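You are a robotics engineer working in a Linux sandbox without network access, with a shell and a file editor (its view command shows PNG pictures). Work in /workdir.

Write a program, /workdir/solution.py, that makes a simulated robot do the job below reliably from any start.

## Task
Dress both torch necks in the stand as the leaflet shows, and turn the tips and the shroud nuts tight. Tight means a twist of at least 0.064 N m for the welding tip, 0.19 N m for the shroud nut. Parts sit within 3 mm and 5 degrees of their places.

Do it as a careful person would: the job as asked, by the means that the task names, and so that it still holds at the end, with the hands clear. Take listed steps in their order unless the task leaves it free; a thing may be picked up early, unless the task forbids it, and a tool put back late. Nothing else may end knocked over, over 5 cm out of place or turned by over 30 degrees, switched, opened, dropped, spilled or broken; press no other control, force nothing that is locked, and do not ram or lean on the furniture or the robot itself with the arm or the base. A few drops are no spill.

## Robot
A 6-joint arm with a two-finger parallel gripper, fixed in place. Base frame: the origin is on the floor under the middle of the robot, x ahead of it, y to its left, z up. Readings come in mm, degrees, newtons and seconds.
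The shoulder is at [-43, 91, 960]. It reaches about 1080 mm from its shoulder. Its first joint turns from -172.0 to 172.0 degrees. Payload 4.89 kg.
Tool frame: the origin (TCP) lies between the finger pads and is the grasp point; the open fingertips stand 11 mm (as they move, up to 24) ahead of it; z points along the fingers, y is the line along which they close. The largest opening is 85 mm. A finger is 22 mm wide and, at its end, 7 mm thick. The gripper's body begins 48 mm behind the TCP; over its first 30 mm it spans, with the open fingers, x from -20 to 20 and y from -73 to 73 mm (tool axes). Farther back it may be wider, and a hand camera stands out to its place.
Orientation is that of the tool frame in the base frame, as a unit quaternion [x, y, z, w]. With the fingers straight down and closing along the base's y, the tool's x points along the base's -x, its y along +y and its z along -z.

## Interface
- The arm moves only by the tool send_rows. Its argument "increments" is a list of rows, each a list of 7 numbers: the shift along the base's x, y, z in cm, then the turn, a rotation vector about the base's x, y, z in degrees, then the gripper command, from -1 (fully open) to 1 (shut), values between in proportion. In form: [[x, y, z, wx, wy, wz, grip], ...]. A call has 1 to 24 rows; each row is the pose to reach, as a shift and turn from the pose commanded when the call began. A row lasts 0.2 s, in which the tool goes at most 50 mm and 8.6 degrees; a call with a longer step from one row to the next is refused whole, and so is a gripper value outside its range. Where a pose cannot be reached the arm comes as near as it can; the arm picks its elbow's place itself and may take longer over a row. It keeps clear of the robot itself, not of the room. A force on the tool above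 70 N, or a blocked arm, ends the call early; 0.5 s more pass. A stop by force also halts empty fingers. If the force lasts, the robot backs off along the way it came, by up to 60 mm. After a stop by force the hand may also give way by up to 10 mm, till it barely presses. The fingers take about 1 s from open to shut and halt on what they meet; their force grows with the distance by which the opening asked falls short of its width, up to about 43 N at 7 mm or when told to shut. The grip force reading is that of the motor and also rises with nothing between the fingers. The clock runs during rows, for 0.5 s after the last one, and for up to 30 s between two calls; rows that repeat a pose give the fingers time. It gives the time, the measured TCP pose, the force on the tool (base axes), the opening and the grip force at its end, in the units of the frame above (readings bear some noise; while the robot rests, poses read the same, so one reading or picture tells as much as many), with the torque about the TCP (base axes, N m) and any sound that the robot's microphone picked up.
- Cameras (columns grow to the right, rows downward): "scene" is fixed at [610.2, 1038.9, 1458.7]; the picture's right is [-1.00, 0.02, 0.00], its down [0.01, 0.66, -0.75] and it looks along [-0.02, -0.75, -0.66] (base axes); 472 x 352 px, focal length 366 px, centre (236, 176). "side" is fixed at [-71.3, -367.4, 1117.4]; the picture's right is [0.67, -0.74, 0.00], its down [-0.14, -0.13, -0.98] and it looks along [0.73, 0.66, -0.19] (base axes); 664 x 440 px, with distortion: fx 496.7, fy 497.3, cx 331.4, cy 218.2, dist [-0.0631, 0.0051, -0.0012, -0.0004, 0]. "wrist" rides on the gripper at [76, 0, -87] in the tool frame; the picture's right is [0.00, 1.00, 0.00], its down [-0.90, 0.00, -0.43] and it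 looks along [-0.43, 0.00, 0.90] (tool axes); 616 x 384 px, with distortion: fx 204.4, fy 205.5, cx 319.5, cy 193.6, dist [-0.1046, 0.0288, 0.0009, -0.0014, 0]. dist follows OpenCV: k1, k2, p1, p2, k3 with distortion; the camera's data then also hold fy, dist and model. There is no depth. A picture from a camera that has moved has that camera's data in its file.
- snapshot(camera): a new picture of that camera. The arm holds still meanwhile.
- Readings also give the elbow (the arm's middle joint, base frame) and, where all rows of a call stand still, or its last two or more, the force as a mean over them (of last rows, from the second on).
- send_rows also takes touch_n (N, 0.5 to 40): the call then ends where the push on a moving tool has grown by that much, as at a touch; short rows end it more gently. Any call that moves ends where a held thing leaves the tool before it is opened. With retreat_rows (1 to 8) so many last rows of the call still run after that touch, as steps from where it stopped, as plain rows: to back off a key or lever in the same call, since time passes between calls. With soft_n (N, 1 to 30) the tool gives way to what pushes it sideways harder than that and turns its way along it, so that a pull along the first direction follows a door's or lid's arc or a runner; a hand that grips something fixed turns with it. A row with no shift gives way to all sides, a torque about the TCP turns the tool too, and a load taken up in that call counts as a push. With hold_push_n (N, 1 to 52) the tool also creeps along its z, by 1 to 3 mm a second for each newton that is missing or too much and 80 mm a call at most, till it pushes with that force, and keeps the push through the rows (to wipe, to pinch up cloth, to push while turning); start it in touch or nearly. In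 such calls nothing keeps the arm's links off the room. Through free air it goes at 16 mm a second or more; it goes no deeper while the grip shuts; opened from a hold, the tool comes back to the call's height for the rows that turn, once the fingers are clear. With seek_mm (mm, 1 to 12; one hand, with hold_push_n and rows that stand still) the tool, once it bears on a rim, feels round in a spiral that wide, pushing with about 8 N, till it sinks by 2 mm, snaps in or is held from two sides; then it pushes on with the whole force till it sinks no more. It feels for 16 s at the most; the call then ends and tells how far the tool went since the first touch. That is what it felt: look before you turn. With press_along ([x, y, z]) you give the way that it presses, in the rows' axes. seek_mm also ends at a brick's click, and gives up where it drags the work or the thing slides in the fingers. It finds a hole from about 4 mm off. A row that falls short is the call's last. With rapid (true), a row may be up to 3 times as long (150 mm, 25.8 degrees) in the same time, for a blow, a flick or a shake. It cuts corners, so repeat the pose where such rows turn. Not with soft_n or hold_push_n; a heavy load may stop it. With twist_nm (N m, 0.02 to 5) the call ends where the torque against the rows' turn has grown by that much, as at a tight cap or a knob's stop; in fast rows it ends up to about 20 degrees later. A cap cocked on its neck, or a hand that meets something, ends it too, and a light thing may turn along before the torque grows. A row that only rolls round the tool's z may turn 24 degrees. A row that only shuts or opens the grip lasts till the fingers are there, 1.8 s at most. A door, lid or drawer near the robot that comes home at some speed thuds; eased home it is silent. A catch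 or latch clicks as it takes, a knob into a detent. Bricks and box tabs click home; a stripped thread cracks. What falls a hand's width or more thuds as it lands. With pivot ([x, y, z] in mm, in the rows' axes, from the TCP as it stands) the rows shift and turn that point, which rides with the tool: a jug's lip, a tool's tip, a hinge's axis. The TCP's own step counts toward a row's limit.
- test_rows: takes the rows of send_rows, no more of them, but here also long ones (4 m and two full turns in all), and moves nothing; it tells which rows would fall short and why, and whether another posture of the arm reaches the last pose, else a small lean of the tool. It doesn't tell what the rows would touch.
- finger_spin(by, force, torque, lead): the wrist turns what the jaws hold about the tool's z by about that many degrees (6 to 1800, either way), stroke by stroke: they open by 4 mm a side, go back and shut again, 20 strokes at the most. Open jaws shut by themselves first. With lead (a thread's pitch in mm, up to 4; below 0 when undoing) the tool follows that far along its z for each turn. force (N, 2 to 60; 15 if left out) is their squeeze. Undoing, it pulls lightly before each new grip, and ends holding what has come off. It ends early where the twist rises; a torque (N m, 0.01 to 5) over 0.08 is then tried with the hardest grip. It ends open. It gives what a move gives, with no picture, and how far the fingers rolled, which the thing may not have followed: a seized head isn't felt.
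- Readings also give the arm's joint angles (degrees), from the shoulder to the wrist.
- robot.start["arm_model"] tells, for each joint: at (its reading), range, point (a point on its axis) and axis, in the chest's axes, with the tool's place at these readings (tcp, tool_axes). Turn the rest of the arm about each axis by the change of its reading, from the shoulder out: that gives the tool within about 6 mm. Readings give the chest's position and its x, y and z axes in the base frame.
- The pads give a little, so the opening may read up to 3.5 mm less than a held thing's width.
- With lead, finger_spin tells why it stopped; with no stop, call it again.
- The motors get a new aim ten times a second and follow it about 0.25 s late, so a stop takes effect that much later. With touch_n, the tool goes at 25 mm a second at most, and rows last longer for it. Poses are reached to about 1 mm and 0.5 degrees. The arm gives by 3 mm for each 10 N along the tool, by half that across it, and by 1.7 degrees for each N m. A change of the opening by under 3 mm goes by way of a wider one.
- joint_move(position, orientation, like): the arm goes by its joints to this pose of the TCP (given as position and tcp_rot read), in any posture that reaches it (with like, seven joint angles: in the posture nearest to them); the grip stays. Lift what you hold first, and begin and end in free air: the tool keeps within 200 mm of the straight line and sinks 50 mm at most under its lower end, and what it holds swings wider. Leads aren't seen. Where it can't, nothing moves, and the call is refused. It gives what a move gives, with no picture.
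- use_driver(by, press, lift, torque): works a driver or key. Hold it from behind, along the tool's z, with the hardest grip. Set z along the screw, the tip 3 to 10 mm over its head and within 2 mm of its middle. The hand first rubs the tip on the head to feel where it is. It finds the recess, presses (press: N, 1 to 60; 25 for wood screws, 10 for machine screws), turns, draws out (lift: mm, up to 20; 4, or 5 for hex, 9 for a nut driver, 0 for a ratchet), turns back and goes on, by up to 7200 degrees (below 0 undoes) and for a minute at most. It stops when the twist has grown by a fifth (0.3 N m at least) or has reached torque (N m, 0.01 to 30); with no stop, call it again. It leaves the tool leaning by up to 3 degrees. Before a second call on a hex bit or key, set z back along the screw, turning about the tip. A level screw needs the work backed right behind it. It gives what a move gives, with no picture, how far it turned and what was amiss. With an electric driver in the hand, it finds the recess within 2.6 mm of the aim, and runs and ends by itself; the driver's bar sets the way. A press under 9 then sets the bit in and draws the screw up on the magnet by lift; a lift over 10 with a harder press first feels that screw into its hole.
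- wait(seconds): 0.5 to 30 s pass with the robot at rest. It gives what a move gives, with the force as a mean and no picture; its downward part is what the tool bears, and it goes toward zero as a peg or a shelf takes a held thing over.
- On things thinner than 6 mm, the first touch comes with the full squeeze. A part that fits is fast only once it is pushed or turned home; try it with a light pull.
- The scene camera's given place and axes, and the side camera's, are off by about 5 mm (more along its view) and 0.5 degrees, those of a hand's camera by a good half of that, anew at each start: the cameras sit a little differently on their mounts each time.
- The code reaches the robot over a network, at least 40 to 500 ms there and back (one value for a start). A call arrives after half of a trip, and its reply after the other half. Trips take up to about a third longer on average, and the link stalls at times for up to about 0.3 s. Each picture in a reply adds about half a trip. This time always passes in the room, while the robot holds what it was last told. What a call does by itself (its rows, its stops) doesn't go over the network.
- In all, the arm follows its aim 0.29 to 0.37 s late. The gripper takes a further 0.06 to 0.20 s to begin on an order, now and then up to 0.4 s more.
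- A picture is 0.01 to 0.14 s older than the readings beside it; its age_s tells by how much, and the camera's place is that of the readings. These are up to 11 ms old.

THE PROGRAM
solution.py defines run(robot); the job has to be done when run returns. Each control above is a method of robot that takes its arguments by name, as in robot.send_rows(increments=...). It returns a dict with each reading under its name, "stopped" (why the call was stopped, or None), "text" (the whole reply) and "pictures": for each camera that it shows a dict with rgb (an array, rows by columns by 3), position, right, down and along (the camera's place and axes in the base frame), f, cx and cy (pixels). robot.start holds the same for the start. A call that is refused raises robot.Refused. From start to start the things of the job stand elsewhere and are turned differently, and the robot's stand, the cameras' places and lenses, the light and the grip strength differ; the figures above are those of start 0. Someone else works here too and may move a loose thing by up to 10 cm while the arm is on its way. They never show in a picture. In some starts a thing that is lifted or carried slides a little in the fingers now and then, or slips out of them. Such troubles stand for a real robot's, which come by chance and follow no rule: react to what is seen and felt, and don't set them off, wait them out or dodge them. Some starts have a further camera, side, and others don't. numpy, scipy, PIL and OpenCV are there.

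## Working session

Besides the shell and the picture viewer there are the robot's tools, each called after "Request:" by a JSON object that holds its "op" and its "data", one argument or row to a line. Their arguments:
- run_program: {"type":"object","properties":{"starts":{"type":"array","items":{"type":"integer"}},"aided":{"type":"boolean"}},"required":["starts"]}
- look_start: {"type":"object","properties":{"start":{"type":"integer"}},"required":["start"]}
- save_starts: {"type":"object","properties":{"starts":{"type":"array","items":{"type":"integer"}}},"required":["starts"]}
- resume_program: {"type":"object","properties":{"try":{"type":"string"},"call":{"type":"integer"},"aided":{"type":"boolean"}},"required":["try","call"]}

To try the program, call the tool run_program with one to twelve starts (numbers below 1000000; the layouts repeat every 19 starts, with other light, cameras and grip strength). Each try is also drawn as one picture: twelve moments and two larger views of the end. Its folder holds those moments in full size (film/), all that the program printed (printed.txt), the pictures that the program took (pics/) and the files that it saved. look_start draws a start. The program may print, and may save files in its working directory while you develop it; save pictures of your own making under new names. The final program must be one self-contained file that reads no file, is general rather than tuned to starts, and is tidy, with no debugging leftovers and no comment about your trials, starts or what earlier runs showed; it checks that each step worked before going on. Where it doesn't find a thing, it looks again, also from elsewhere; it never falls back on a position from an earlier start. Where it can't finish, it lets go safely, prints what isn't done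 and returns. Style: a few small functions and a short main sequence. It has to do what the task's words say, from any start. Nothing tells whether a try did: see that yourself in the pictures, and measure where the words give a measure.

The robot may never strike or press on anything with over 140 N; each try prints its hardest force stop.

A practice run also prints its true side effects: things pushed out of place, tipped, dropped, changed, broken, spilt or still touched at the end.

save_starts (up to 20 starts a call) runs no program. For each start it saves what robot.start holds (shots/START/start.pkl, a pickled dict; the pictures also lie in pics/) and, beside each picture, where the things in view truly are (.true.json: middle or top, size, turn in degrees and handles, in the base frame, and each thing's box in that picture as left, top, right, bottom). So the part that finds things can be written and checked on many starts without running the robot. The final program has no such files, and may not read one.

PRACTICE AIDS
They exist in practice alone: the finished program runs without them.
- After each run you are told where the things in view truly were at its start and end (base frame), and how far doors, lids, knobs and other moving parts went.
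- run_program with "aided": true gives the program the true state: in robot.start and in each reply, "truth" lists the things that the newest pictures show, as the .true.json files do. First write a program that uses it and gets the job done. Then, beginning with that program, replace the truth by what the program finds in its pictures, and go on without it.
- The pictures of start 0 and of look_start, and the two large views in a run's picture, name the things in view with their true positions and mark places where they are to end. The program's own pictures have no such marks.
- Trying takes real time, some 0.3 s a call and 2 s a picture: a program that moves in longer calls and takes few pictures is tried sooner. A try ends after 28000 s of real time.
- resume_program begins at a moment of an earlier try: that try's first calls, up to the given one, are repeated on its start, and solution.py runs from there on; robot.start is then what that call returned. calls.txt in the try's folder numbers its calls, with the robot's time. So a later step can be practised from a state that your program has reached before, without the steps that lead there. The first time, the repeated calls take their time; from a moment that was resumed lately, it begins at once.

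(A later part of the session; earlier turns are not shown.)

```bash
cd /workdir && cat src/3_*.py src/4_*.py
```

```text
# ---------------------------------------------------------------- the bench and what is on it

def box_surface(base, along, size):
    """Points on the top and sides of a box that stands on the point `base`."""
    lattice = grid(*[np.linspace(-0.5, 0.5, int(side / 6) + 2) for side in size])
    lattice = lattice[(np.abs(lattice[:, :2]).max(1) > 0.499) | (lattice[:, 2] > 0.499)]
    return base + (lattice + UP / 2) * size @ np.array([along, np.cross(UP, along), UP])


class Bench:
    """What the robot knows of the bench: the fixtures, and the parts, loose or in place."""

    def __init__(self):
        self.height = BENCH_HEIGHT
        self.necks, self.loose, self.placed = [], [], []
        self.grey = self.cells = self.top = self.holder = self.leaflet = None

    def find_grey(self, views):
        colours = np.vstack([view.image[view.clear > 0][::7] for view in views])
        self.grey = np.median(colours[np.ptp(colours, axis=1) < 0.25 * colours.mean(1)], axis=0).astype(np.float32)

    def find_necks(self, views):
        """Two brass collars above blue blocks, the right distance apart."""
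        cells = cells_round(np.array([500, 0]), 810)
        collars = spots(paint_map(views, cells, self.height + 100, 'brass', self.grey), 16)
        blocks = gaussian_filter(paint_map(views, cells, self.height + BLOCK[2], 'blue', self.grey), 15 / CELL)
        places, scores = peaks(collars * blocks, cells, 6)
        pairs = [(min(scores[i], scores[j]), i, j) for i in range(len(places)) for j in range(i)
                 if abs(np.linalg.norm(places[i] - places[j]) - NECK_SPACING) < 12]
        if pairs and max(pairs)[0] > 0.02:
            left_first = sorted(places[list(max(pairs)[1:])], key=lambda p: -np.arctan2(p[1], p[0]))
            self.necks = [Part(NECK, [*p, self.height + NECK_HEIGHT]) for p in left_first]
        return self.necks

    @property
    def stand(self):
        """The middle of the stand's underside, and its direction from left to right."""
        left, right = (neck.foot for neck in self.necks)
        return (left + right) / 2 - UP * NECK_HEIGHT, unit(right - left)

    def find_top(self, views, base):
        """The cells of the bench top within reach: the plain grey round the stand, with all that stands on it."""
        self.cells = cells_round(self.stand[0], 810)
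        plain = gaussian_filter(paint_map(views, self.cells, self.height, 'bench', self.grey), 2) > 0.7
        _, labels = cv2.connectedComponents(cv2.erode(plain.astype(np.uint8), np.ones((11, 11))))
        near = labels[(np.linalg.norm(self.cells - self.stand[0][:2], axis=-1) < 300) & (labels > 0)]
        top = (labels == np.bincount(near).argmax()).astype(np.uint8)
        self.top = cv2.fillConvexPoly(top, cv2.convexHull(cv2.findNonZero(top)), 1) > 0
        self.top &= np.abs(np.linalg.norm(self.cells - base[:2], axis=-1) - 670) < 410

    def find_leaflet(self, views):
        """The lower edge of the white sheet that leans behind the stand."""
        middle, along = self.stand
        cells = cells_round(middle, 600)
        white = paint_map(views, cells, self.height + 5, 'paper', self.grey)
        white *= (cells - middle[:2]) @ np.cross(UP, along)[:2] > 0
        edge = lambda u, v: np.sign(v) * (np.abs(v) < 16) * (np.abs(u) < LEAFLET[0] / 2)
        angles = np.degrees(np.arctan2(along[1], along[0])) + np.arange(-30, 31, 2)
        _, place, angle = best_patch(white, cells, edge, angles)
        self.leaflet = np.r_[place, self.height], heading(angle)

    def find_holder(self, views):
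        """The blue bar, turned so that its direction runs from the liners to the copper tips."""
        cells = cells_round(self.stand[0], 600)
        blue = paint_map(views, cells, self.height + HOLDER[2], 'blue', self.grey) ** 2
        for neck in self.necks:
            blue *= np.linalg.norm(cells - neck.foot[:2], axis=-1) > 45
        inside = lambda u, v, margin: (np.abs(u) < HOLDER[0] / 2 + margin) & (np.abs(v) < HOLDER[1] / 2 + margin)
        score, place, angle = best_patch(blue, cells, lambda u, v: 2.0 * inside(u, v, 0) - inside(u, v, 12), range(0, 180, 2))
        if score > 0.15:
            beyond = place + np.outer(np.arange(-80, 81), heading(angle)[:2])[None]
            copper = paint_map(views, beyond, self.height + HOLDER[2] + 17, 'copper', self.grey)[0]
            self.holder = np.r_[place, self.height], heading(angle if copper[80:].sum() > copper[:80].sum() else angle + 180)

    def in_holder(self, kind):
        """Where liners or tips stand in the holder."""
        if self.holder is None or kind not in (LINER, TIP):
            return []
        middle, along = self.holder
        sunk, step = kind.outer[2][1], along * HOLDER_PITCH * (1 if kind is TIP else -1)
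        return [Part(kind, middle + UP * (HOLDER[2] - sunk) + step * k, UP, along if kind is TIP else None, sunk) for k in (0.5, 1.5)]

    def fixtures(self):
        """The stand's plate and blocks and the holder, as boxes."""
        boxes = [(*self.holder, HOLDER)] if self.holder else []
        if self.necks:
            boxes += [(*self.stand, PLATE)] + [(neck.foot - UP * NECK_HEIGHT, self.stand[1], BLOCK) for neck in self.necks]
        return boxes

    def floor(self, places):
        """The height of what a part would rest on at these places."""
        heights = [np.all(np.abs((places - base[:2]) @ np.array([along, np.cross(UP, along)]).T[:2]) < np.divide(size[:2], 2), -1)
                   * size[2] for base, along, size in self.fixtures()]
        return self.height + np.max(heights, axis=0)

    def resting(self, kind, place, fallen):
        """The ways in which a part can rest with its paint at a place."""
        for part in self.in_holder(kind):
            if np.linalg.norm(part.foot[:2] - place) < 10:
                return [part]
        upright = Part(kind, np.r_[place, self.floor(place)])
        ways = [upright]
        if fallen:
            r, z = np.array(kind.outer).T - [[0], [upright.length / 2]]
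            sag = lambda angle: np.max(r * np.sin(np.radians(angle)) - z * np.cos(np.radians(angle)))
            angle = min(np.arange(86, 94, 0.25), key=sag)
            ways += [upright.moved(UP * (sag(angle) - upright.length / 2), turn(heading(a), angle))
                     for a in range(0, 180 if upright.symmetric else 360, 10)]
            if not upright.symmetric:
                ways.append(upright.moved(0, turn(heading(0), 180)))
        return [way.moved(np.r_[place - way.coloured.middle[:2], 0]) for way in ways]

    def is_free(self, places, radius):
        """Whether a part of this radius would find room at these places."""
        edge, along = self.leaflet
        free = ((places - edge[:2]) @ np.cross(UP, along)[:2] < 3) | (np.abs((places - edge[:2]) @ along[:2]) > LEAFLET[0] * 0.6)
        for part in self.loose + self.necks:
            free &= np.linalg.norm(places - part.middle[:2], axis=-1) > min(part.radius, part.length) + radius
        return free

    def open_place(self, part):
        """A place near a part, in front of the stand, with as much room round it as can be had."""
        middle, along = self.stand
        places = middle[:2] + grid(np.arange(-250, 251, 20), np.arange(-260, -100, 20)) @ np.array([along, np.cross(UP, along)])[:, :2]
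        room = KDTree(self.obstacles([part])[:, :2]).query(places)[0]
        return places[np.argmax(np.minimum(room, 110) - np.linalg.norm(places - part.middle[:2], axis=1) / 10)]

    def search(self, kind, views, fallen):
        """Where the views may show further parts of a kind: (belief, part) pairs, surest first."""
        model, found = Part(kind, UP), []
        for height in [0.75 * model.length] + [model.radius] * fallen:
            likeness = paint_map(views, self.cells, self.floor(self.cells) + height, kind.paint, self.grey)
            for place in peaks(spots(likeness, model.radius) * self.top * self.is_free(self.cells, 5), self.cells, 16)[0]:
                found.append((best_views(views, np.r_[place, self.floor(place) + height], 3), self.resting(kind, place, fallen)))
        found = [(near, best_pose(near, [best_pose(near, ways, 12, 2)], 1.5, 0.5)) for near, ways in found if near]
        return sorted(((belief(near, part, self.grey), part) for near, part in found), key=lambda pair: -pair[0])

    def missing(self):
        """The kinds of which a part is unaccounted for, large ones first."""
        known = [part.kind for part in self.loose + self.placed]
        return [kind for kind in (NUT, SHROUD, RING, DIFFUSER, GUARD, TIP, LINER) if known.count(kind) < 2]

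    def add(self, part):
        if part.kind in self.missing() and self.is_free(part.middle[:2], 4):
            self.loose.append(part)

    def stack(self, neck):
        """The neck and the parts that are on it."""
        return [part for part in self.necks + self.placed if np.linalg.norm((part.foot - neck.foot)[:2]) < 10]

    def stack_surface(self, neck):
        return np.vstack([part.surface(2) for part in self.stack(neck)])

    def past_necks(self, views):
        """The views, with the necks and all that is on them left out."""
        for view in views:
            for neck in self.necks:
                surface = self.stack_surface(neck)
                if (surface - view.eye).dot(view.axes[2]).min() > 10:
                    view.cover(surface)
        return views

    def obstacles(self, without=()):
        """Points on the surface of everything that stands on the bench."""
        clouds = [np.zeros((0, 3))] + [box_surface(*box) for box in self.fixtures()]
        clouds += [part.surface() for part in self.necks + self.placed + self.loose if part not in without]
        if self.leaflet:
            edge, along = self.leaflet
            lattice = grid(np.linspace(-0.55, 0.55, 32), np.linspace(0, 1, 24))
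            clouds.append(edge + lattice @ [along * LEAFLET[0], np.cross(UP, along) * LEAFLET[1] + UP * LEAFLET[2]])
        return np.vstack(clouds)


# ---------------------------------------------------------------- moving

def joints(pose, base):
    """A pose in terms like the arm's joints: swing, the wrist's reach and height, pitch, yaw and roll."""
    x, y, z = pose.at([0, 0, -TOOL_LENGTH]) - base
    reach = np.sqrt(max(x * x + y * y - WRIST_OFFSET ** 2, 0))
    swing = np.degrees(np.arctan2(y, x) - np.arctan2(WRIST_OFFSET, reach))
    return np.r_[swing, reach, z, (turn(UP, -swing) * pose.rotation * DOWN).as_euler('YXZ', degrees=True)]


def pose_at(values, base):
    """The inverse of `joints`."""
    swing = turn(UP, values[0])
    rotation = swing * Rot.from_euler('YXZ', values[3:], degrees=True) * DOWN
    return Pose(base + swing.apply([values[1], WRIST_OFFSET, values[2]]) + rotation.apply(UP * TOOL_LENGTH), rotation)


def arm_line(pose, base):
    """Points along the arm's middle from the wrist to the elbow; None where the pose is out of reach."""
    swing, reach, height, pitch, yaw, roll = joints(pose, base)
    wrist = np.array([reach, WRIST_OFFSET, height])
    back = -turn([0, 1, 0], pitch).apply([1, 0, 0])
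    bend = wrist + WRIST_LENGTH * back
    end = bend * [1, 0, 1]
    span = np.linalg.norm(end)
    if not (200 < span < UPPER_ARM + FOREARM - 9 and reach > 230 and abs(roll) < 160 and pose.rotation.apply(UP)[2] < -0.3):
        return None
    lift = np.degrees(np.arccos((UPPER_ARM ** 2 + span ** 2 - FOREARM ** 2) / (2 * UPPER_ARM * span)))
    elbow = turn([0, 1, 0], -lift).apply(unit(end) * UPPER_ARM)
    line = np.vstack([np.linspace(wrist, bend + 20 * back, 4), np.linspace(bend, end - [0, 20, 0], 5), np.linspace(end, elbow, 10)])
    return base + turn(UP, swing).apply(line)


def hand_overlap(cloud, pose, boxes, margin):
    """How far boxes in the hand must rise to pass over all points, with a margin to the sides."""
    axes = pose.rotation.as_matrix()
    up = np.where(np.abs(axes[2]) < 1e-6, 1e-6, axes[2])
    grown = np.vstack([boxes, boxes * [1, -1, 1]])
    grown = np.sort(grown, axis=1) + margin * np.sqrt(1 - np.minimum(up ** 2, 1)) * [[-1], [1]]
    near = cloud[np.linalg.norm(cloud[:, :2] - pose.at([0, 0, -130])[:2], axis=1) < 130 + margin + 160 * np.hypot(*up[:2])]
    crossings = (((near - pose.position) @ axes)[:, None, None] - grown) / up
    enters, leaves = crossings.min(2).max(-1), crossings.max(2).min(-1)
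    return leaves[enters < leaves].max(initial=-np.inf)


def arm_overlap(cloud, line, floor, radius):
    """How far the arm must rise to stay clear of all points and of the bench top."""
    room = radius ** 2 - ((cloud[:, None, :2] - line[:, :2]) ** 2).sum(-1)
    rises = (cloud[:, None, 2] + np.sqrt(np.abs(room)) - line[:, 2])[room > 0]
    return rises.max(initial=floor + radius - line[:, 2].min())


def lowest(pose, boxes):
    """The height of the lowest corner of boxes in the hand."""
    corners = np.vstack([grid(*box.T) for box in boxes])
    return pose.at(np.vstack([corners, corners * [1, -1, 1]]))[:, 2].min()


class Arm:
    """The robot, with its commanded pose and opening, and the part in its fingers (in the tool frame)."""

    def __init__(self, robot):
        self.robot, self.reading = robot, robot.start
        self.base = np.add(robot.start['chest position'], robot.start['arm_model']['point'][0])
        self.pose, self.opening, self.held = self.measured, 85, None
        self.camera = self.pose.inverse().at(robot.start['pictures']['wrist']['position'])
        self.mount = np.zeros(6)

    @property
    def measured(self):
        return Pose(np.array(self.reading['position']), Rot.from_quat(self.reading['tcp_rot']))

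    @property
    def force(self):
        return np.array(self.reading.get('mean force', self.reading['contact_force']))

    def note(self, reading, pose=None):
        """Keeps a reading and the pose now commanded, and notices a part that slips in the fingers."""
        change = reading['grip_width'] - self.reading['grip_width']
        self.reading = reading
        self.pose = self.measured if pose is None or reading['stopped'] else pose
        if self.held and (abs(change) > 2.2 or reading['grip_width'] < 3):
            slipping, self.held = self.held, self.held.moved(self.pose.rotation.inv().apply(UP * -30))
            if reading['grip_width'] < 3:
                self.open(slipping.kind.width + OPENING)
            raise Trouble(f'the {slipping.kind.name} slipped')
        return not reading['stopped']

    def follow(self, poses, **options):
        """Goes through the poses, one in each row. False where something stopped the hand."""
        size = 6 if self.held else 20
        for first in range(0, len(poses), size):
            batch = poses[first:first + size]
            rows = [[*(pose.position - self.pose.position) / 10,
                     *(pose.rotation * self.pose.rotation.inv()).as_rotvec(degrees=True),
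                     1 - self.opening / 42.5] for pose in batch]
            if not self.note(self.robot.send_rows(increments=np.array(rows).tolist(), **options), batch[-1]):
                return False
        return True

    def rise_to(self, height, step=20, **options):
        """Goes straight up or down."""
        change = height - self.pose.position[2]
        steps = np.linspace(0, change, int(np.ceil(abs(change) / step)) + 1)[1:]
        return self.follow([self.pose.shifted(UP * z) for z in steps], **options)

    def settle(self, pose):
        """A short move by the joints, which ends more exactly than rows do."""
        self.note(self.robot.joint_move(position=pose.position.tolist(), orientation=pose.rotation.as_quat().tolist(),
                                        like=self.reading['joint angles']), pose)

    def rest(self):
        self.note(self.robot.wait(seconds=0.5), self.pose)

    def open(self, width):
        self.held, self.opening = None, width
        self.follow([self.pose] * 2)

    def shut(self):
        self.open(0)
        return self.reading['grip_width']

    def look(self):
        self.rest()
        picture = self.robot.snapshot(camera='wrist')['pictures']['wrist']
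        return View(picture, self.measured, self.reading['grip_width'], self.mount)

    def overlap(self, pose, cloud, floor, boxes, margin):
        """How far hand and arm must rise from a pose to be clear of all points."""
        line = arm_line(pose, self.base)
        hand = hand_overlap(cloud, pose, boxes, margin)
        return hand if line is None else max(hand, arm_overlap(cloud, line, floor, ARM_RADIUS + margin))

    def travel(self, goal, bench, opening=None):
        """Goes over everything on the bench to a pose. A held part is carried low, so that it can't fall far."""
        cloud, boxes = bench.obstacles(), hand_boxes(self.reading['grip_width'])
        if self.held:
            boxes = np.vstack([boxes, [[self.held.surface().min(0), self.held.surface().max(0)]]])
        elif opening is not None:
            boxes = np.vstack([boxes, hand_boxes(opening)])
        start, end = joints(self.pose, self.base), joints(goal, self.base)
        count = int(np.linalg.norm((end - start) * [14, 1, 1, 5, 5, 3.5]) / 8) + 2
        poses = [pose_at(values, self.base) for values in np.linspace(start, end, count)]
        floor = bench.height + (25 if self.held else HEADROOM)
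        heights = np.array([pose.position[2] + max(self.overlap(pose, cloud, bench.height, boxes, 18) + 14,
                                                   floor - lowest(pose, boxes)) for pose in poses])
        heights[[0, -1]] = np.maximum(heights[[0, -1]], [self.pose.position[2], goal.position[2]])
        if not self.held:
            heights = np.minimum(np.maximum.accumulate(heights), np.maximum.accumulate(heights[::-1])[::-1])
        heights = (heights - 16 * np.abs(np.arange(count)[:, None] - np.arange(count))).max(1)
        way, step = np.cumsum(np.hypot(8, np.diff(heights))), 15 if self.held else 23
        route = [poses[i + 1].at_height(heights[i + 1]) for i in np.searchsorted(way, [*np.arange(step, way[-1], step), way[-1], way[-1]])]
        arrived = self.rise_to(heights[0], step=8 if self.held else 20)
        if arrived and opening not in (None, self.opening):
            self.open(opening)
        if not (arrived and self.follow(route) and self.rise_to(goal.position[2], step)):
            raise Trouble('the hand was stopped on its way')

    def bearing(self, point):
        return np.degrees(np.arctan2(*(point - self.base)[1::-1]))

    def look_at(self, point, distance, roll, bench):
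        """A view of a point from above, with the hand rolled, and tilted where the point is far off."""
        bearing, cloud, boxes = self.bearing(point), bench.obstacles(), hand_boxes(85)
        for pitch in [*range(0, 60, 5), -15, -30]:
            rotation = turn(heading(bearing - 90), pitch) * turn(UP, bearing + roll) * DOWN
            pose = Pose(point - rotation.apply(UP * distance), rotation)
            rise = self.overlap(pose, cloud, bench.height, boxes, 8) + 8
            pose = pose.shifted(UP * max(0, rise, bench.height + HEADROOM - lowest(pose, boxes)))
            if arm_line(pose, self.base) is not None:
                self.travel(pose, bench, 85)
                break
        return self.look()
```

```bash
cd /workdir && cat src/5_*.py src/6_*.py
```

```text
# ---------------------------------------------------------------- choosing a grip

def hand_rotations(part, axis):
    """The hand's rotations, all round a part, in which the part's axis points this way in the tool frame."""
    across = square_to(part.axis) if part.across is None else part.across
    side, step = ([1, 0, 0], 5) if abs(axis[1]) > 0.5 else ([0, 1, 0], 15 if part.across is None else 60)
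    first = Rot.align_vectors([part.axis, across], [axis, side])[0]
    rotations = [turn(part.axis, spin) * first for spin in range(0, 360, step)]
    return [rotation for rotation in rotations if rotation.apply(UP)[2] < -0.3 and abs(rotation.apply([0, 1, 0])[2]) < 0.3]


def grip_pose(part, rotation, floor):
    """The hand's pose with the pads' ends on the part, raised so far that they stay off the floor."""
    kind = part.kind
    pad = [-7 * rotation.inv().apply(UP)[0], 0, fingertip(kind.width) - 4.5]
    pose = Pose(part.at(kind.hold) - rotation.apply(pad), rotation)
    return pose.shifted(UP * max(0, floor + 1.5 - lowest(pose, hand_boxes(kind.width)[:1])))


def picks_across(part, goal):
    """The ways to grip a part across its axis, as (cost, part, pose). The hand leans so as to serve the goal too."""
    easiest = 45 * round(np.degrees(np.arccos(np.clip([part.axis[2], goal.axis[2]], -1, 1))).sum() / 90)
    for end in [part] + ([part.moved(0, turn(UP, 180))] if part.symmetric and easiest else []):
        for lean in np.unique(np.outer([-1, 1], easiest + np.arange(-20, 41, 10 if easiest else 5))):
            for rotation in hand_rotations(end, turn([0, 1, 0], -lean).apply(-UP)):
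                pose, way = grip_pose(end, rotation, part.bottom), square_to(rotation.apply([0, 1, 0]))
                for aside in (0,) if easiest else (0, -5, 5):
                    yield abs(abs(lean) - easiest) + 5 * abs(aside), end, pose.shifted(aside * way)


def picks_endwise(part):
    """The ways to grip a lying part by its two ends, for when it has rolled up against something."""
    part = Part(part.kind._replace(width=part.length, hold=part.length / 2), part.foot, part.axis)
    reach = fingertip(part.length) + min(part.kind.outer)[0] - 2.5
    for rotation in hand_rotations(part, [0, 1, 0]) + hand_rotations(part, [0, -1, 0]):
        for aside in range(-8, 9, 2):
            pose = grip_pose(part, rotation, part.bottom).shifted(aside * square_to(part.axis))
            if pose.inverse().at(part.middle)[2] < reach:
                yield 70 + 40 * rotation.apply(UP)[2] + 2 * abs(aside), part, pose


def is_clear(arm, bench, pose, width, cloud, margin):
    """Whether the arm reaches a pose from above, and keeps a margin to all points there."""
    boxes = hand_boxes(width + OPENING)
    return (hand_overlap(cloud, pose, boxes, margin) <= 0 and lowest(pose, boxes) > bench.height
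            and all(arm_line(pose.shifted(UP * rise), arm.base) is not None for rise in (0, HOVER + 10))
            and arm.overlap(pose, cloud, bench.height, boxes, margin) <= 0)


def free_poses(arm, bench, options, cloud):
    """Of (cost, part, pose) options, those that are clear, easy and roomy ones first."""
    roll, left = joints(arm.pose, arm.base)[5], dict(enumerate(options))
    costs = [cost + 0.03 * abs(joints(pose, arm.base)[5] - roll) for cost, _, pose in left.values()]
    ranked = [(cost + crowding, margin, i) for i, cost in enumerate(costs) for margin, crowding in ((12, 0), (6, 12), (3, 35), (1, 80))]
    for _, margin, i in sorted(ranked):
        if i in left:
            _, part, pose = left[i]
            if not is_clear(arm, bench, pose, part.kind.width, cloud, 1):
                del left[i]
            elif is_clear(arm, bench, pose, part.kind.width, cloud, margin):
                yield left.pop(i)[1:]


def plan(arm, bench, part, goals, goal_cloud):
    """A grip with which the hand can both take a part and set it down at one of the goals, or None."""
    picks = [*picks_across(part, goals[0]), *(picks_endwise(part) if goals[0].axis[2] < 0.7 else [])]
    for gripped, pick in free_poses(arm, bench, picks, bench.obstacles([part])):
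        held = gripped.carried(pick.inverse())
        puts = [(0, held, Pose(goal.foot - rotation.apply(held.foot), rotation))
                for goal in goals for rotation in hand_rotations(goal, held.axis)]
        for _, put in free_poses(arm, bench, puts, goal_cloud):
            return Grip(pick, held, put)
    return None


# ---------------------------------------------------------------- looking about

def sweep(arm, bench, radius, distance):
    """Views along an arc over the bench."""
    bearings = list(range(-60, 61, 20))
    bearings = bearings[::-1] if arm.pose.position[1] > 0 else bearings
    centre = np.r_[arm.base[:2], bench.height]
    return [arm.look_at(centre + radius * heading(bearing), distance, 90, bench) for bearing in bearings]


def views_round(arm, bench, point, distance):
    """Views of a point from three sides."""
    rolls = (-130, -10, 110) if joints(arm.pose, arm.base)[5] < 0 else (110, -10, -130)
    return [arm.look_at(point, distance, roll, bench) for roll in rolls]


def fit_necks(views, necks, height_doubt):
    """Fits the necks' places, their common height and the camera's mount to the views."""
    freedom = np.zeros((11, 18))
    freedom[range(4), [0, 1, 6, 7]] = 10
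    freedom[4, [2, 8]] = height_doubt
    freedom[5:, 12:] = np.diag([4, 4, 4, 0.5, 0.5, 0.5])
    return fit(views, necks, freedom, slack=12)


def measure_necks(arm, bench, far_views):
    """Measures the necks from many sides and by touch, and with them how the camera sits on its mount."""
    views = [view for neck in bench.necks for view in views_round(arm, bench, neck.foot, 65)]
    necks = fit_necks(views, bench.necks, 0.01)
    if abs(np.linalg.norm(necks[0].foot - necks[1].foot) - NECK_SPACING) > 4 or min(match(views, neck) for neck in necks) < 0.25:
        return False
    over = Pose(necks[1].at(fingertip(0) + 20), arm.pose.rotation)
    arm.shut()
    arm.settle(over)
    touched = not arm.rise_to(over.position[2] - 40, step=2, touch_n=3)
    top = arm.measured.position[2] - fingertip(0)
    arm.rise_to(over.position[2] + 20)
    if touched:
        views = [view.remount(views[0].mount) for view in views + best_views(far_views, necks[0].foot, 2)]
        bench.necks = fit_necks(views, [Part(NECK, [*neck.foot[:2], top]) for neck in necks], 0.01)
        bench.height, arm.mount = top - NECK_HEIGHT, views[0].mount
    return touched


def survey(arm, bench):
    """Finds the stand and then everything round it."""
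    views = []
    for radius in (740, 600, 820):
        views += sweep(arm, bench, radius, 340)
        bench.find_grey(views)
        if bench.find_necks(views):
            bench.find_leaflet(views)
            if measure_necks(arm, bench, views):
                break
    else:
        raise Trouble('the stand is nowhere to be seen')
    for view in views:
        view.remount(arm.mount)
    bench.find_top(views, arm.base)
    bench.find_leaflet(views)
    bench.find_holder(views)
    bench.loose = bench.in_holder(LINER) + bench.in_holder(TIP)
    for kind in bench.missing():
        for sure, part in bench.search(kind, views, fallen=False):
            if sure > SURE:
                bench.add(part)
    if bench.missing():
        look_again(arm, bench, bench.stand[0])


def inspect(arm, bench, guess):
    """Looks at a likely part from close by, to see whether it is one and how it rests."""
    views = bench.past_necks(views_round(arm, bench, guess.middle, 85))
    best = lambda ways, count: sorted(ways, key=lambda way: -match(views, way)[0])[:count]
    ways = [guess] + bench.resting(guess.kind, guess.coloured.middle[:2], fallen=True)
    ways = best([best_pose(views, [way], 12, 2) for way in ways], 4)
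    lying = [way.moved(0, turn(UP, angle)) for way in ways[:2] for angle in (0, 180) if abs(way.axis[2]) < 0.5]
    propped = [way.moved(UP * (way.length * abs(angle) / 115 - drop), turn(square_to(way.axis), angle))
               for way in lying for angle in (-14, -7, 0, 7, 14) for drop in {0, bench.floor(way.middle[:2]) - bench.height}]
    ways += best([best_pose(views, [way], 4, 1) for way in propped], 4)
    part = best([refit(views, way, np.diag([2, 2, 1.5]), np.diag([3, 3, 5])) for way in ways], 1)[0]
    if belief(views, part, bench.grey) > LIKELY:
        bench.add(part.moved(0, turn(heading(0), 180)) if part.symmetric and part.axis[2] < -0.7 else part)


def look_again(arm, bench, place):
    """Sees which parts have moved and looks for all that are missing: round a place, then everywhere."""
    place, tried = np.r_[place[:2], bench.height], []
    for look in (lambda: views_round(arm, bench, place, 220), lambda: sweep(arm, bench, 820, 300), lambda: sweep(arm, bench, 560, 260)):
        views = bench.past_necks(look())
        for part in list(bench.loose):
            near = [view for view in best_views(views, part.middle, 3) if unit(view.eye - part.middle)[2] > 0.75]
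            if near and match(near, part, grid([-2, 0, 2], [-2, 0, 2], [0])).max() < 0.18 and part.sunk < 0:
                bench.loose.remove(part)
        for kind in bench.missing():
            guesses = [pair for pair in bench.search(kind, views, fallen=True) if pair[0] > 0.1]
            guesses.sort(key=lambda pair: np.linalg.norm(pair[1].middle - place) / 1500 - pair[0])
            limit = len(tried) + 4
            for _, guess in guesses:
                fresh = all(other.kind is not kind or np.linalg.norm(guess.middle - other.middle) > 15 for other in tried)
                if fresh and len(tried) < limit and kind in bench.missing() and bench.is_free(guess.middle[:2], 4):
                    tried.append(guess)
                    inspect(arm, bench, guess)
        if not bench.missing():
            return
```

```bash
cd /workdir && cat src/7_*.py; cat dev/hooks.py dev/drop.py build.sh dev/sum.sh
```

```text
# ---------------------------------------------------------------- handling a part

def reach_down(arm, bench, pose, opening=None):
    """Comes down on a pose from above, gently. False where the hand meets something."""
    hover = pose.shifted(UP * HOVER)
    if (hover.rotation * arm.pose.rotation.inv()).magnitude() > 0.1 or np.linalg.norm(hover.position - arm.pose.position) > 15:
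        arm.travel(hover, bench, opening)
    arm.settle(hover)
    if not arm.rise_to(pose.position[2] + 3, step=5, touch_n=6):
        return False
    arm.settle(pose)
    return True


def let_go(arm, kind):
    arm.open(kind.width + OPENING)
    arm.rise_to(arm.pose.position[2] + HOVER, step=8)


def set_down(arm, bench):
    """Lowers the held part where it is, till it touches something, and lets go."""
    kind, arm.held = arm.held.kind, None
    arm.rise_to(bench.height + fingertip(kind.width), step=5, touch_n=5)
    let_go(arm, kind)


def take(arm, bench, part, goals, goal_cloud):
    """Looks at a part from close by and grips it. None where no grip leads to a goal."""
    kind, grip = part.kind, plan(arm, bench, part, goals, goal_cloud)
    if not grip:
        return None
    arm.travel(grip.pick.shifted(UP * HOVER), bench, grip.held.kind.width + OPENING)
    views = [arm.look()]
    bench.loose.remove(part)
    part = refit(views, best_pose(views, [part], 9, 1), [(2, 0, 0), (0, 2, 0)], [UP * 3])
    if (match(views, part)[0] < 0.3) if part.sunk > 0 else (belief(views, part, bench.grey) < 0.1):
        raise Trouble(f'the {kind.name} is no longer where it was')
    bench.loose.append(part)
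    grip = plan(arm, bench, part, goals, goal_cloud)
    if not grip:
        raise Trouble(f'there is no room to grip the {kind.name}')
    kind = grip.held.kind
    gripped = reach_down(arm, bench, grip.pick, kind.width + OPENING) and abs(arm.shut() - kind.width) < 3
    bench.loose.remove(part)
    if not gripped:
        let_go(arm, kind)
        raise Trouble(f'the fingers missed the {kind.name}')
    arm.held = grip.held
    return grip


def lay_out(arm, bench, part):
    """Moves a part that is hemmed in or upside down into the open, upright or with its top toward the robot."""
    place = bench.open_place(part)
    goals = bench.resting(part.kind, place, fallen=part.axis[2] < 0.7)
    if part.axis[2] < 0.7:
        goals += [goal.moved(0, turn(UP, 180)) for goal in goals if part.symmetric]
        goals = [goal for goal in goals if goal.axis[:2] @ unit(arm.base[:2] - place) > 0.5]
    grip = take(arm, bench, part, goals, bench.obstacles([part]))
    if not grip:
        raise Trouble(f'there is no room to grip the {part.kind.name}')
    reach_down(arm, bench, grip.put.shifted(UP))
    let_go(arm, grip.held.kind)
    laid = grip.held.carried(grip.put)
    inspect(arm, bench, Part(part.kind, laid.foot, laid.axis))


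def measure_held(arm):
    """Sees whether the part has slid down in the fingers."""
    view = arm.look()
    view.clear = view.frame
    part, slides = arm.held.carried(view.pose), np.arange(-2, 9.1, 0.5)
    scores = np.array([match([view], part.moved(-UP * slide), step=0.8, way=UP)[0] for slide in slides])
    if scores.max() > 1.1 * scores[slides < 1.5].max():
        arm.held = part.moved(-UP * (slides[scores.argmax()] + 0.5)).carried(view.pose.inverse())


def enter(arm, mouth):
    """Feels the held part's foot into or over the mouth, and gives the hand's pose just above it.

    `mouth` is the hand's pose at which the foot should be right at the mouth.
    """
    ahead = mouth.rotation.apply([0, 1, 0])
    for x, y in ((0, 0), (1, 0), (-1, 0), (0, 0.8), (0, -0.8), (2, 0), (-2, 0), (3, 0), (-3, 0)):
        over = mouth.shifted(1.3 * (x * np.cross(ahead, UP) + y * ahead) + UP * 3)
        arm.settle(over)
        arm.settle(over.shifted(UP * -6))
        arm.rest()
        if arm.force[2] < 5.5:
            return over
        arm.settle(over)
    raise Trouble(f"the {arm.held.kind.name} doesn't go onto the neck")


def insert(arm, bench, neck, grip):
    """Carries the held part over the neck and lowers it as far as the hand has room."""
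    kind, stack = grip.held.kind, bench.stack_surface(neck)
    seat = neck.at(kind.seat)
    over = grip.put.shifted(UP * (stack[:, 2].max() + 12 - seat[2]))
    arm.travel(over, bench)
    arm.settle(over)
    measure_held(arm)
    put = Pose(seat - over.rotation.apply(arm.held.foot), over.rotation)
    depth = put.position[2] + max(hand_overlap(stack, put, hand_boxes(kind.width), 1.5) + 1.2, -0.5)
    line = enter(arm, put.shifted(UP * (kind.mouth - kind.seat)))
    for _ in range(3):
        if arm.pose.position[2] < depth + 1.5 or arm.rise_to(depth, step=3, touch_n=8) or arm.pose.position[2] < depth + 4:
            return
        arm.settle(line.at_height(arm.pose.position[2]))
    raise Trouble(f"the {kind.name} doesn't go down on the neck")


def tighten(arm, twist):
    """Turns the gripped part on in small steps. True once the wrist reads safely more than the twist."""
    moments = [0] * 10
    for _ in range(32):
        arm.follow([Pose(arm.pose.position, turn(UP, -2.5) * arm.pose.rotation)])
        moments.append(arm.reading['moment'][2])
        if np.mean(moments[-2:]) > twist + 0.1 or np.mean(moments[-10:]) > twist + 0.02:
            return True
    return False


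def screw(arm, bench, neck, kind):
    """Runs a threaded part down and turns it tight."""
    thread, stack = kind.thread, bench.stack_surface(neck)
    rotation = turn(UP, arm.bearing(neck.foot)) * DOWN
    poses = [grip_pose(Part(kind, neck.at(kind.seat - down)), rotation, 0) for down in (0, thread.depth)]
    start, end = (pose.shifted(UP * max(hand_overlap(stack, pose, hand_boxes(kind.width), 1.5) + 1.2, 0)) for pose in poses)
    if not (arm.held and all(abs(arm.held.at(height)[0]) < 1 for height in (0, 40))):
        if arm.held:
            let_go(arm, kind)
        reach_down(arm, bench, start, kind.width + OPENING)
    lead = thread.pitch * (start.position[2] - end.position[2]) / thread.depth
    arm.held, options = None, {'lead': lead} if lead > 0.5 else {}
    for _ in range(6):
        arm.note(arm.robot.finger_spin(by=900, force=15, torque=max(0.075, 0.85 * thread.twist), **options))
        stopped, options = arm.reading['stopped'], {}
        arm.open(kind.width + OPENING)
        arm.settle(end)
        if abs(arm.shut() - kind.width) > 3:
            break
        if stopped and tighten(arm, thread.twist):
            return let_go(arm, kind)
    let_go(arm, kind)
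    raise Trouble(f"the {kind.name} doesn't come tight")


# ---------------------------------------------------------------- the job

def liner_shows(arm, bench, neck):
    """Looks down the neck's bore, a little from the side, for the dark hole in a liner's head."""
    aside = (turn(UP, arm.bearing(neck.foot) + 135) * DOWN).apply(arm.camera * [1, 1, 0] - [17, 0, 0])
    view = arm.look_at(neck.foot - aside, -25, 135, bench)
    places = neck.at(LINER.seat + LINER.outer[-1][1]) + grid(*[np.arange(-0.75, 0.8, 0.25)] * 2, [0])
    light = lambda points: sample(view.image, view.project(points)).sum(-1)
    around = np.min([light(places + 1.3 * heading(angle)) for angle in range(0, 360, 30)], axis=0)
    return (light(places) / around).min() < 0.65


def is_on_neck(arm, bench, neck, kind, from_here=False):
    """Looks whether a part of this kind is on the neck."""
    if kind is LINER:
        return liner_shows(arm, bench, neck)
    view = arm.look() if from_here else arm.look_at(neck.foot, 70, 100, bench)
    heights = kind.seat + np.arange(-1 - (kind.thread.depth if kind.thread else 0), 1.1)
    return max(belief([view], Part(kind, neck.at(height)), bench.grey) for height in heights) > (0.07 if kind is NUT else 0.2)


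def fetch(arm, bench, kind, neck):
    """Takes a part of a kind, after moving it into the open if need be, and sets it on the neck."""
    goal = Part(kind, neck.at(kind.seat))
    for _ in range(3):
        parts = sorted((part for part in bench.loose if part.kind is kind), key=lambda part: np.linalg.norm(part.middle - goal.middle))
        for part in parts:
            grip = take(arm, bench, part, [goal], bench.obstacles(bench.stack(neck)))
            if grip:
                try:
                    return insert(arm, bench, neck, grip)
                except Trouble:
                    if arm.held:
                        reach_down(arm, bench, grip.pick.shifted(UP))
                        let_go(arm, kind)
                    raise
        if parts:
            lay_out(arm, bench, parts[0])
    raise Trouble(f'no {kind.name} is at hand')


def fit_part(arm, bench, kind, neck):
    """Fits one part and checks it. After a mishap it looks about and tries again."""
    mishap = None
    for _ in range(8):
        try:
            if mishap is None:
                fetch(arm, bench, kind, neck)
            elif not is_on_neck(arm, bench, neck, kind):
                look_again(arm, bench, mishap)
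                fetch(arm, bench, kind, neck)
            if kind.thread:
                screw(arm, bench, neck, kind)
            elif arm.held:
                let_go(arm, kind)
                if not is_on_neck(arm, bench, neck, kind, from_here=True):
                    raise Trouble(f"the {kind.name} doesn't show on the neck")
            return bench.placed.append(Part(kind, neck.at(kind.seat - (kind.thread.depth if kind.thread else 0))))
        except (Trouble, arm.robot.Refused) as trouble:
            print(f'Trying again: {trouble}.')
            mishap = arm.pose.position
            if arm.held:
                set_down(arm, bench)
    raise Trouble(f'the {kind.name} could not be fitted')


def run(robot):
    arm, bench = Arm(robot), Bench()
    try:
        survey(arm, bench)
        for kind in STEPS:
            for neck in bench.necks:
                fit_part(arm, bench, kind, neck)
        print('Both necks are dressed, and their tips and nuts are tight.')
    except (Trouble, robot.Refused) as trouble:
        undone = [kind.name for kind in STEPS for _ in range(2)][len(bench.placed):]
        print(f'Giving up: {trouble}. Not fitted: {", ".join(undone)}.')
    arm.rise_to(arm.pose.position[2] + 40)




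# ======== dev hooks
import time as _t, pickle as _pk, traceback as _tb, functools as _ft
np.set_printoptions(suppress=True, linewidth=200, precision=2)
_log = open('log.txt', 'w'); _G = {'views': [], 'tag': [], 'truth': None, 't0': _t.time()}
def say(*a):
    arm = _G.get('arm'); print_('%6.1f' % (arm.reading['t'] if arm else 0), *a, file=_log, flush=True)
print_ = print
def print(*a): say('PRINT', *a)
def pp(p): return '%s %s ax %s' % (p.kind.name, p.middle.round(1), p.axis.round(3)) if p is not None else None
def true_near(p):
    T = [t for t in (_G['truth'] or []) if t['name'] == p.kind.name]
    if not T: return ''
    t = min(T, key=lambda t: np.linalg.norm(p.middle - t['centre']))
    return 'TRUE d=%s tilt %s' % ((p.middle - t['centre']).round(1), t['tilt'])
def _wrap(name, after=None, holder=None):
    g = globals() if holder is None else None
    f = g[name] if g else getattr(holder, name)
    @_ft.wraps(f)
    def w(*a, **k):
        _G['tag'].append(name)
        try:
            r = f(*a, **k)
            if after:
                try: after(r, *a, **k)
                except Exception as e: say('hook failed', name, e)
            return r
        finally: _G['tag'].pop()
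    if g: g[name] = w
    else: setattr(holder, name, w)
class _Robot:
    def __init__(s, robot): s.r = robot; s.start = robot.start; s.Refused = robot.Refused
    def __getattr__(s, n):
        def f(**k):
            r = getattr(s.r, n)(**k)
            if n == 'snapshot': _G['truth'] = r.get('truth'); _G['pic'] = r['pictures'][k['camera']]; return r
            ex = [l for l in r['text'].split('\n') if not l.startswith(('t:', 'position', 'tcp_rot', 'contact_f', 'moment', 'grip_w', 'grasp_f', 'joint', 'elbow', 'chest', 'mean f', 'truth'))]
            print_(r['t'], '/'.join(_G['tag'][-2:]), n, len(k.get('increments', [])), {a: b for a, b in k.items() if a not in ('increments', 'like', 'orientation', 'position')}, np.round(k.get('position', []), 1), r['position'], 'F', r.get('mean force', r['contact_force']), 'M', r['moment'], 'w', r['grip_width'], 'j6', r['joint angles'][6], '|'.join(ex)[:200], file=_G['calls'], flush=True)
            if _G['tag'][-1:] == ['tighten']: _G.setdefault('ramp', []).append(r['moment'][2])
            if ex and n != 'finger_spin' and 'as much as was asked' not in r['text']: say('   REPLY', '/'.join(_G['tag']), '|'.join(ex)[:160])
            if n == 'finger_spin': say('   spin', '|'.join(ex)[:70], r['position'])
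            return r
        return f
_G['calls'] = open('moves.txt', 'w')
def _looked(v, arm):
    d = dict(_G['pic']); d['rgb'] = cv2.imencode('.png', d['rgb'][..., ::-1])[1].tobytes(); h = arm.held
    _G['views'].append(dict(pic=d, p=v.pose.position, q=v.pose.rotation.as_quat(), w=arm.reading['grip_width'], mount=arm.mount, tag=list(_G['tag']), t=arm.reading['t'], truth=_G['truth'],
        held=None if h is None else (h.kind.name, h.foot, h.axis), job=_G.get('job')))
    _pk.dump(_G['views'][-1], _G['vf']); _G['vf'].flush()
_G['vf'] = open('views.pk', 'wb')
_wrap('look', _looked, Arm); _wrap('travel', None, Arm)
_wrap('measure_necks', lambda r, arm, b, v: say('necks', r, b.necks[0].foot, b.necks[1].foot, np.linalg.norm(b.necks[0].foot - b.necks[1].foot).round(2), 'mount', arm.mount))
_wrap('survey', lambda r, arm, b: say('survey: missing', [k.name for k in b.missing()], 'holder', b.holder, 'leaflet', b.leaflet, ))
_wrap('search', lambda r, b, kind, views, fallen: fallen and say('search', kind.name, fallen, [(round(float(s), 2), p.middle.round().tolist(), round(float(p.axis[2]), 1)) for s, p in r[:4]]), Bench)
_wrap('add', lambda r, b, p: _G['tag'][0] != 'survey' and say('add', p in b.loose, pp(p), true_near(p)), Bench)
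_wrap('plan', lambda g, arm, b, p, *a: say(' plan NONE', pp(p)) if g is None else say(' plan', 'axis %s w %.0f' % (g.held.axis.round(2), g.held.kind.width), 'roll %.0f %.0f' % (joints(g.pick, arm.base)[5], joints(g.put, arm.base)[5])))
_wrap('belief', lambda r, views, p, grey: _G.update(maxb=r) or _G['tag'][-2] in ('take', 'inspect') and say('  belief %.2f' % r, pp(p), true_near(p)))
_wrap('match', lambda r, views, p, *a, **k: _G['tag'][-2:-1] == ['take'] and not a and say('  match %.2f' % r[0], pp(p), true_near(p)))
_mh = measure_held
def measure_held(arm):
    h = arm.held; _mh(arm); say('  held', (arm.held.foot - h.foot).round(1), true_near(h.carried(arm.measured)))
_wrap('enter', lambda r, arm, mouth: say('  entered', r and (r.position - mouth.position)[:2], 'F', arm.force))
_wrap('insert', lambda r, arm, *a: say('  lowered', arm.measured.position, 'F', arm.force))
_wrap('tighten', lambda r, arm, t: say('   tighten', r, len(_G['ramp']), _G.pop('ramp')[-9:], 'w', arm.reading['grip_width']))
_wrap('is_on_neck', lambda r, *a, **k: say('  on neck', r))
for _n in ('take', 'measure_held', 'screw', 'inspect', 'look_again', 'sweep', 'lay_out'): _wrap(_n)
_fit_part = fit_part
def fit_part(arm, bench, kind, neck):
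    _G['job'] = (kind.name, neck.foot); say('##', kind.name, 'real %.0f' % (_t.time() - _G['t0'])); return _fit_part(arm, bench, kind, neck)
_init = Arm.__init__
def _init2(s, robot): _init(s, robot); _G['arm'] = s
Arm.__init__ = _init2
_run = run
def run(robot):
    try: _run(_Robot(robot)); say('END real %.0f' % (_t.time() - _G['t0']))
    except Exception: say('EXC', _tb.format_exc())
# dev only: lets go of the part somewhere on its way, to practise the recovery
import random as _r
_rng = _r.Random(); _follow = Arm.follow; _take = take
def take(arm, *a):
    g = _take(arm, *a)
    if g:
        _G.setdefault('dropped', []); job = (_G['job'][0], round(_G['job'][1][1]))
        _G['fuse'] = None
        if job not in _G['dropped'] and _rng.random() < DROP_P: _G['fuse'] = _rng.randint(1, DROP_N); _G['dropped'].append(job)
    return g
def follow(s, poses, **o):
    if s.held and _G.get('fuse') and _G['tag'][-1:] == ['travel']:
        if _G['fuse'] <= len(poses):
            k = _G['fuse']; _G['fuse'] = None; h = s.held
            _follow(s, poses[:max(k - 3, 0)]); s.held = None; s.opening = h.kind.width + 10
            _follow(s, poses[max(k - 3, 0):k + 2]); say('DEV DROP', h.kind.name, s.pose.position)
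            s.open(h.kind.width + OPENING); raise Trouble('dev drop')
        _G['fuse'] -= len(poses)
    return _follow(s, poses, **o)
Arm.follow = follow
DROP_P, DROP_N = 0.4, 26
#!/bin/bash
# build.sh [extra files]: final = no args
cd /workdir; cat src/[1-9]_*.py "$@" > solution.py; python3 -m py_compile solution.py && wc -l solution.py
#!/bin/bash
# sum.sh RUN : one line per trouble
for d in /workdir/runs/$1_start*; do echo "== $(basename $d)"; grep -hE "PRINT|END|EXC|heard|Error|Refused|left the|DEV|hook" $d/log.txt | grep -v "dev drop" | sed 's/PRINT Trying again: //' | cut -c1-${2:-110} | uniq -f1 | head -${3:-16}; done
```

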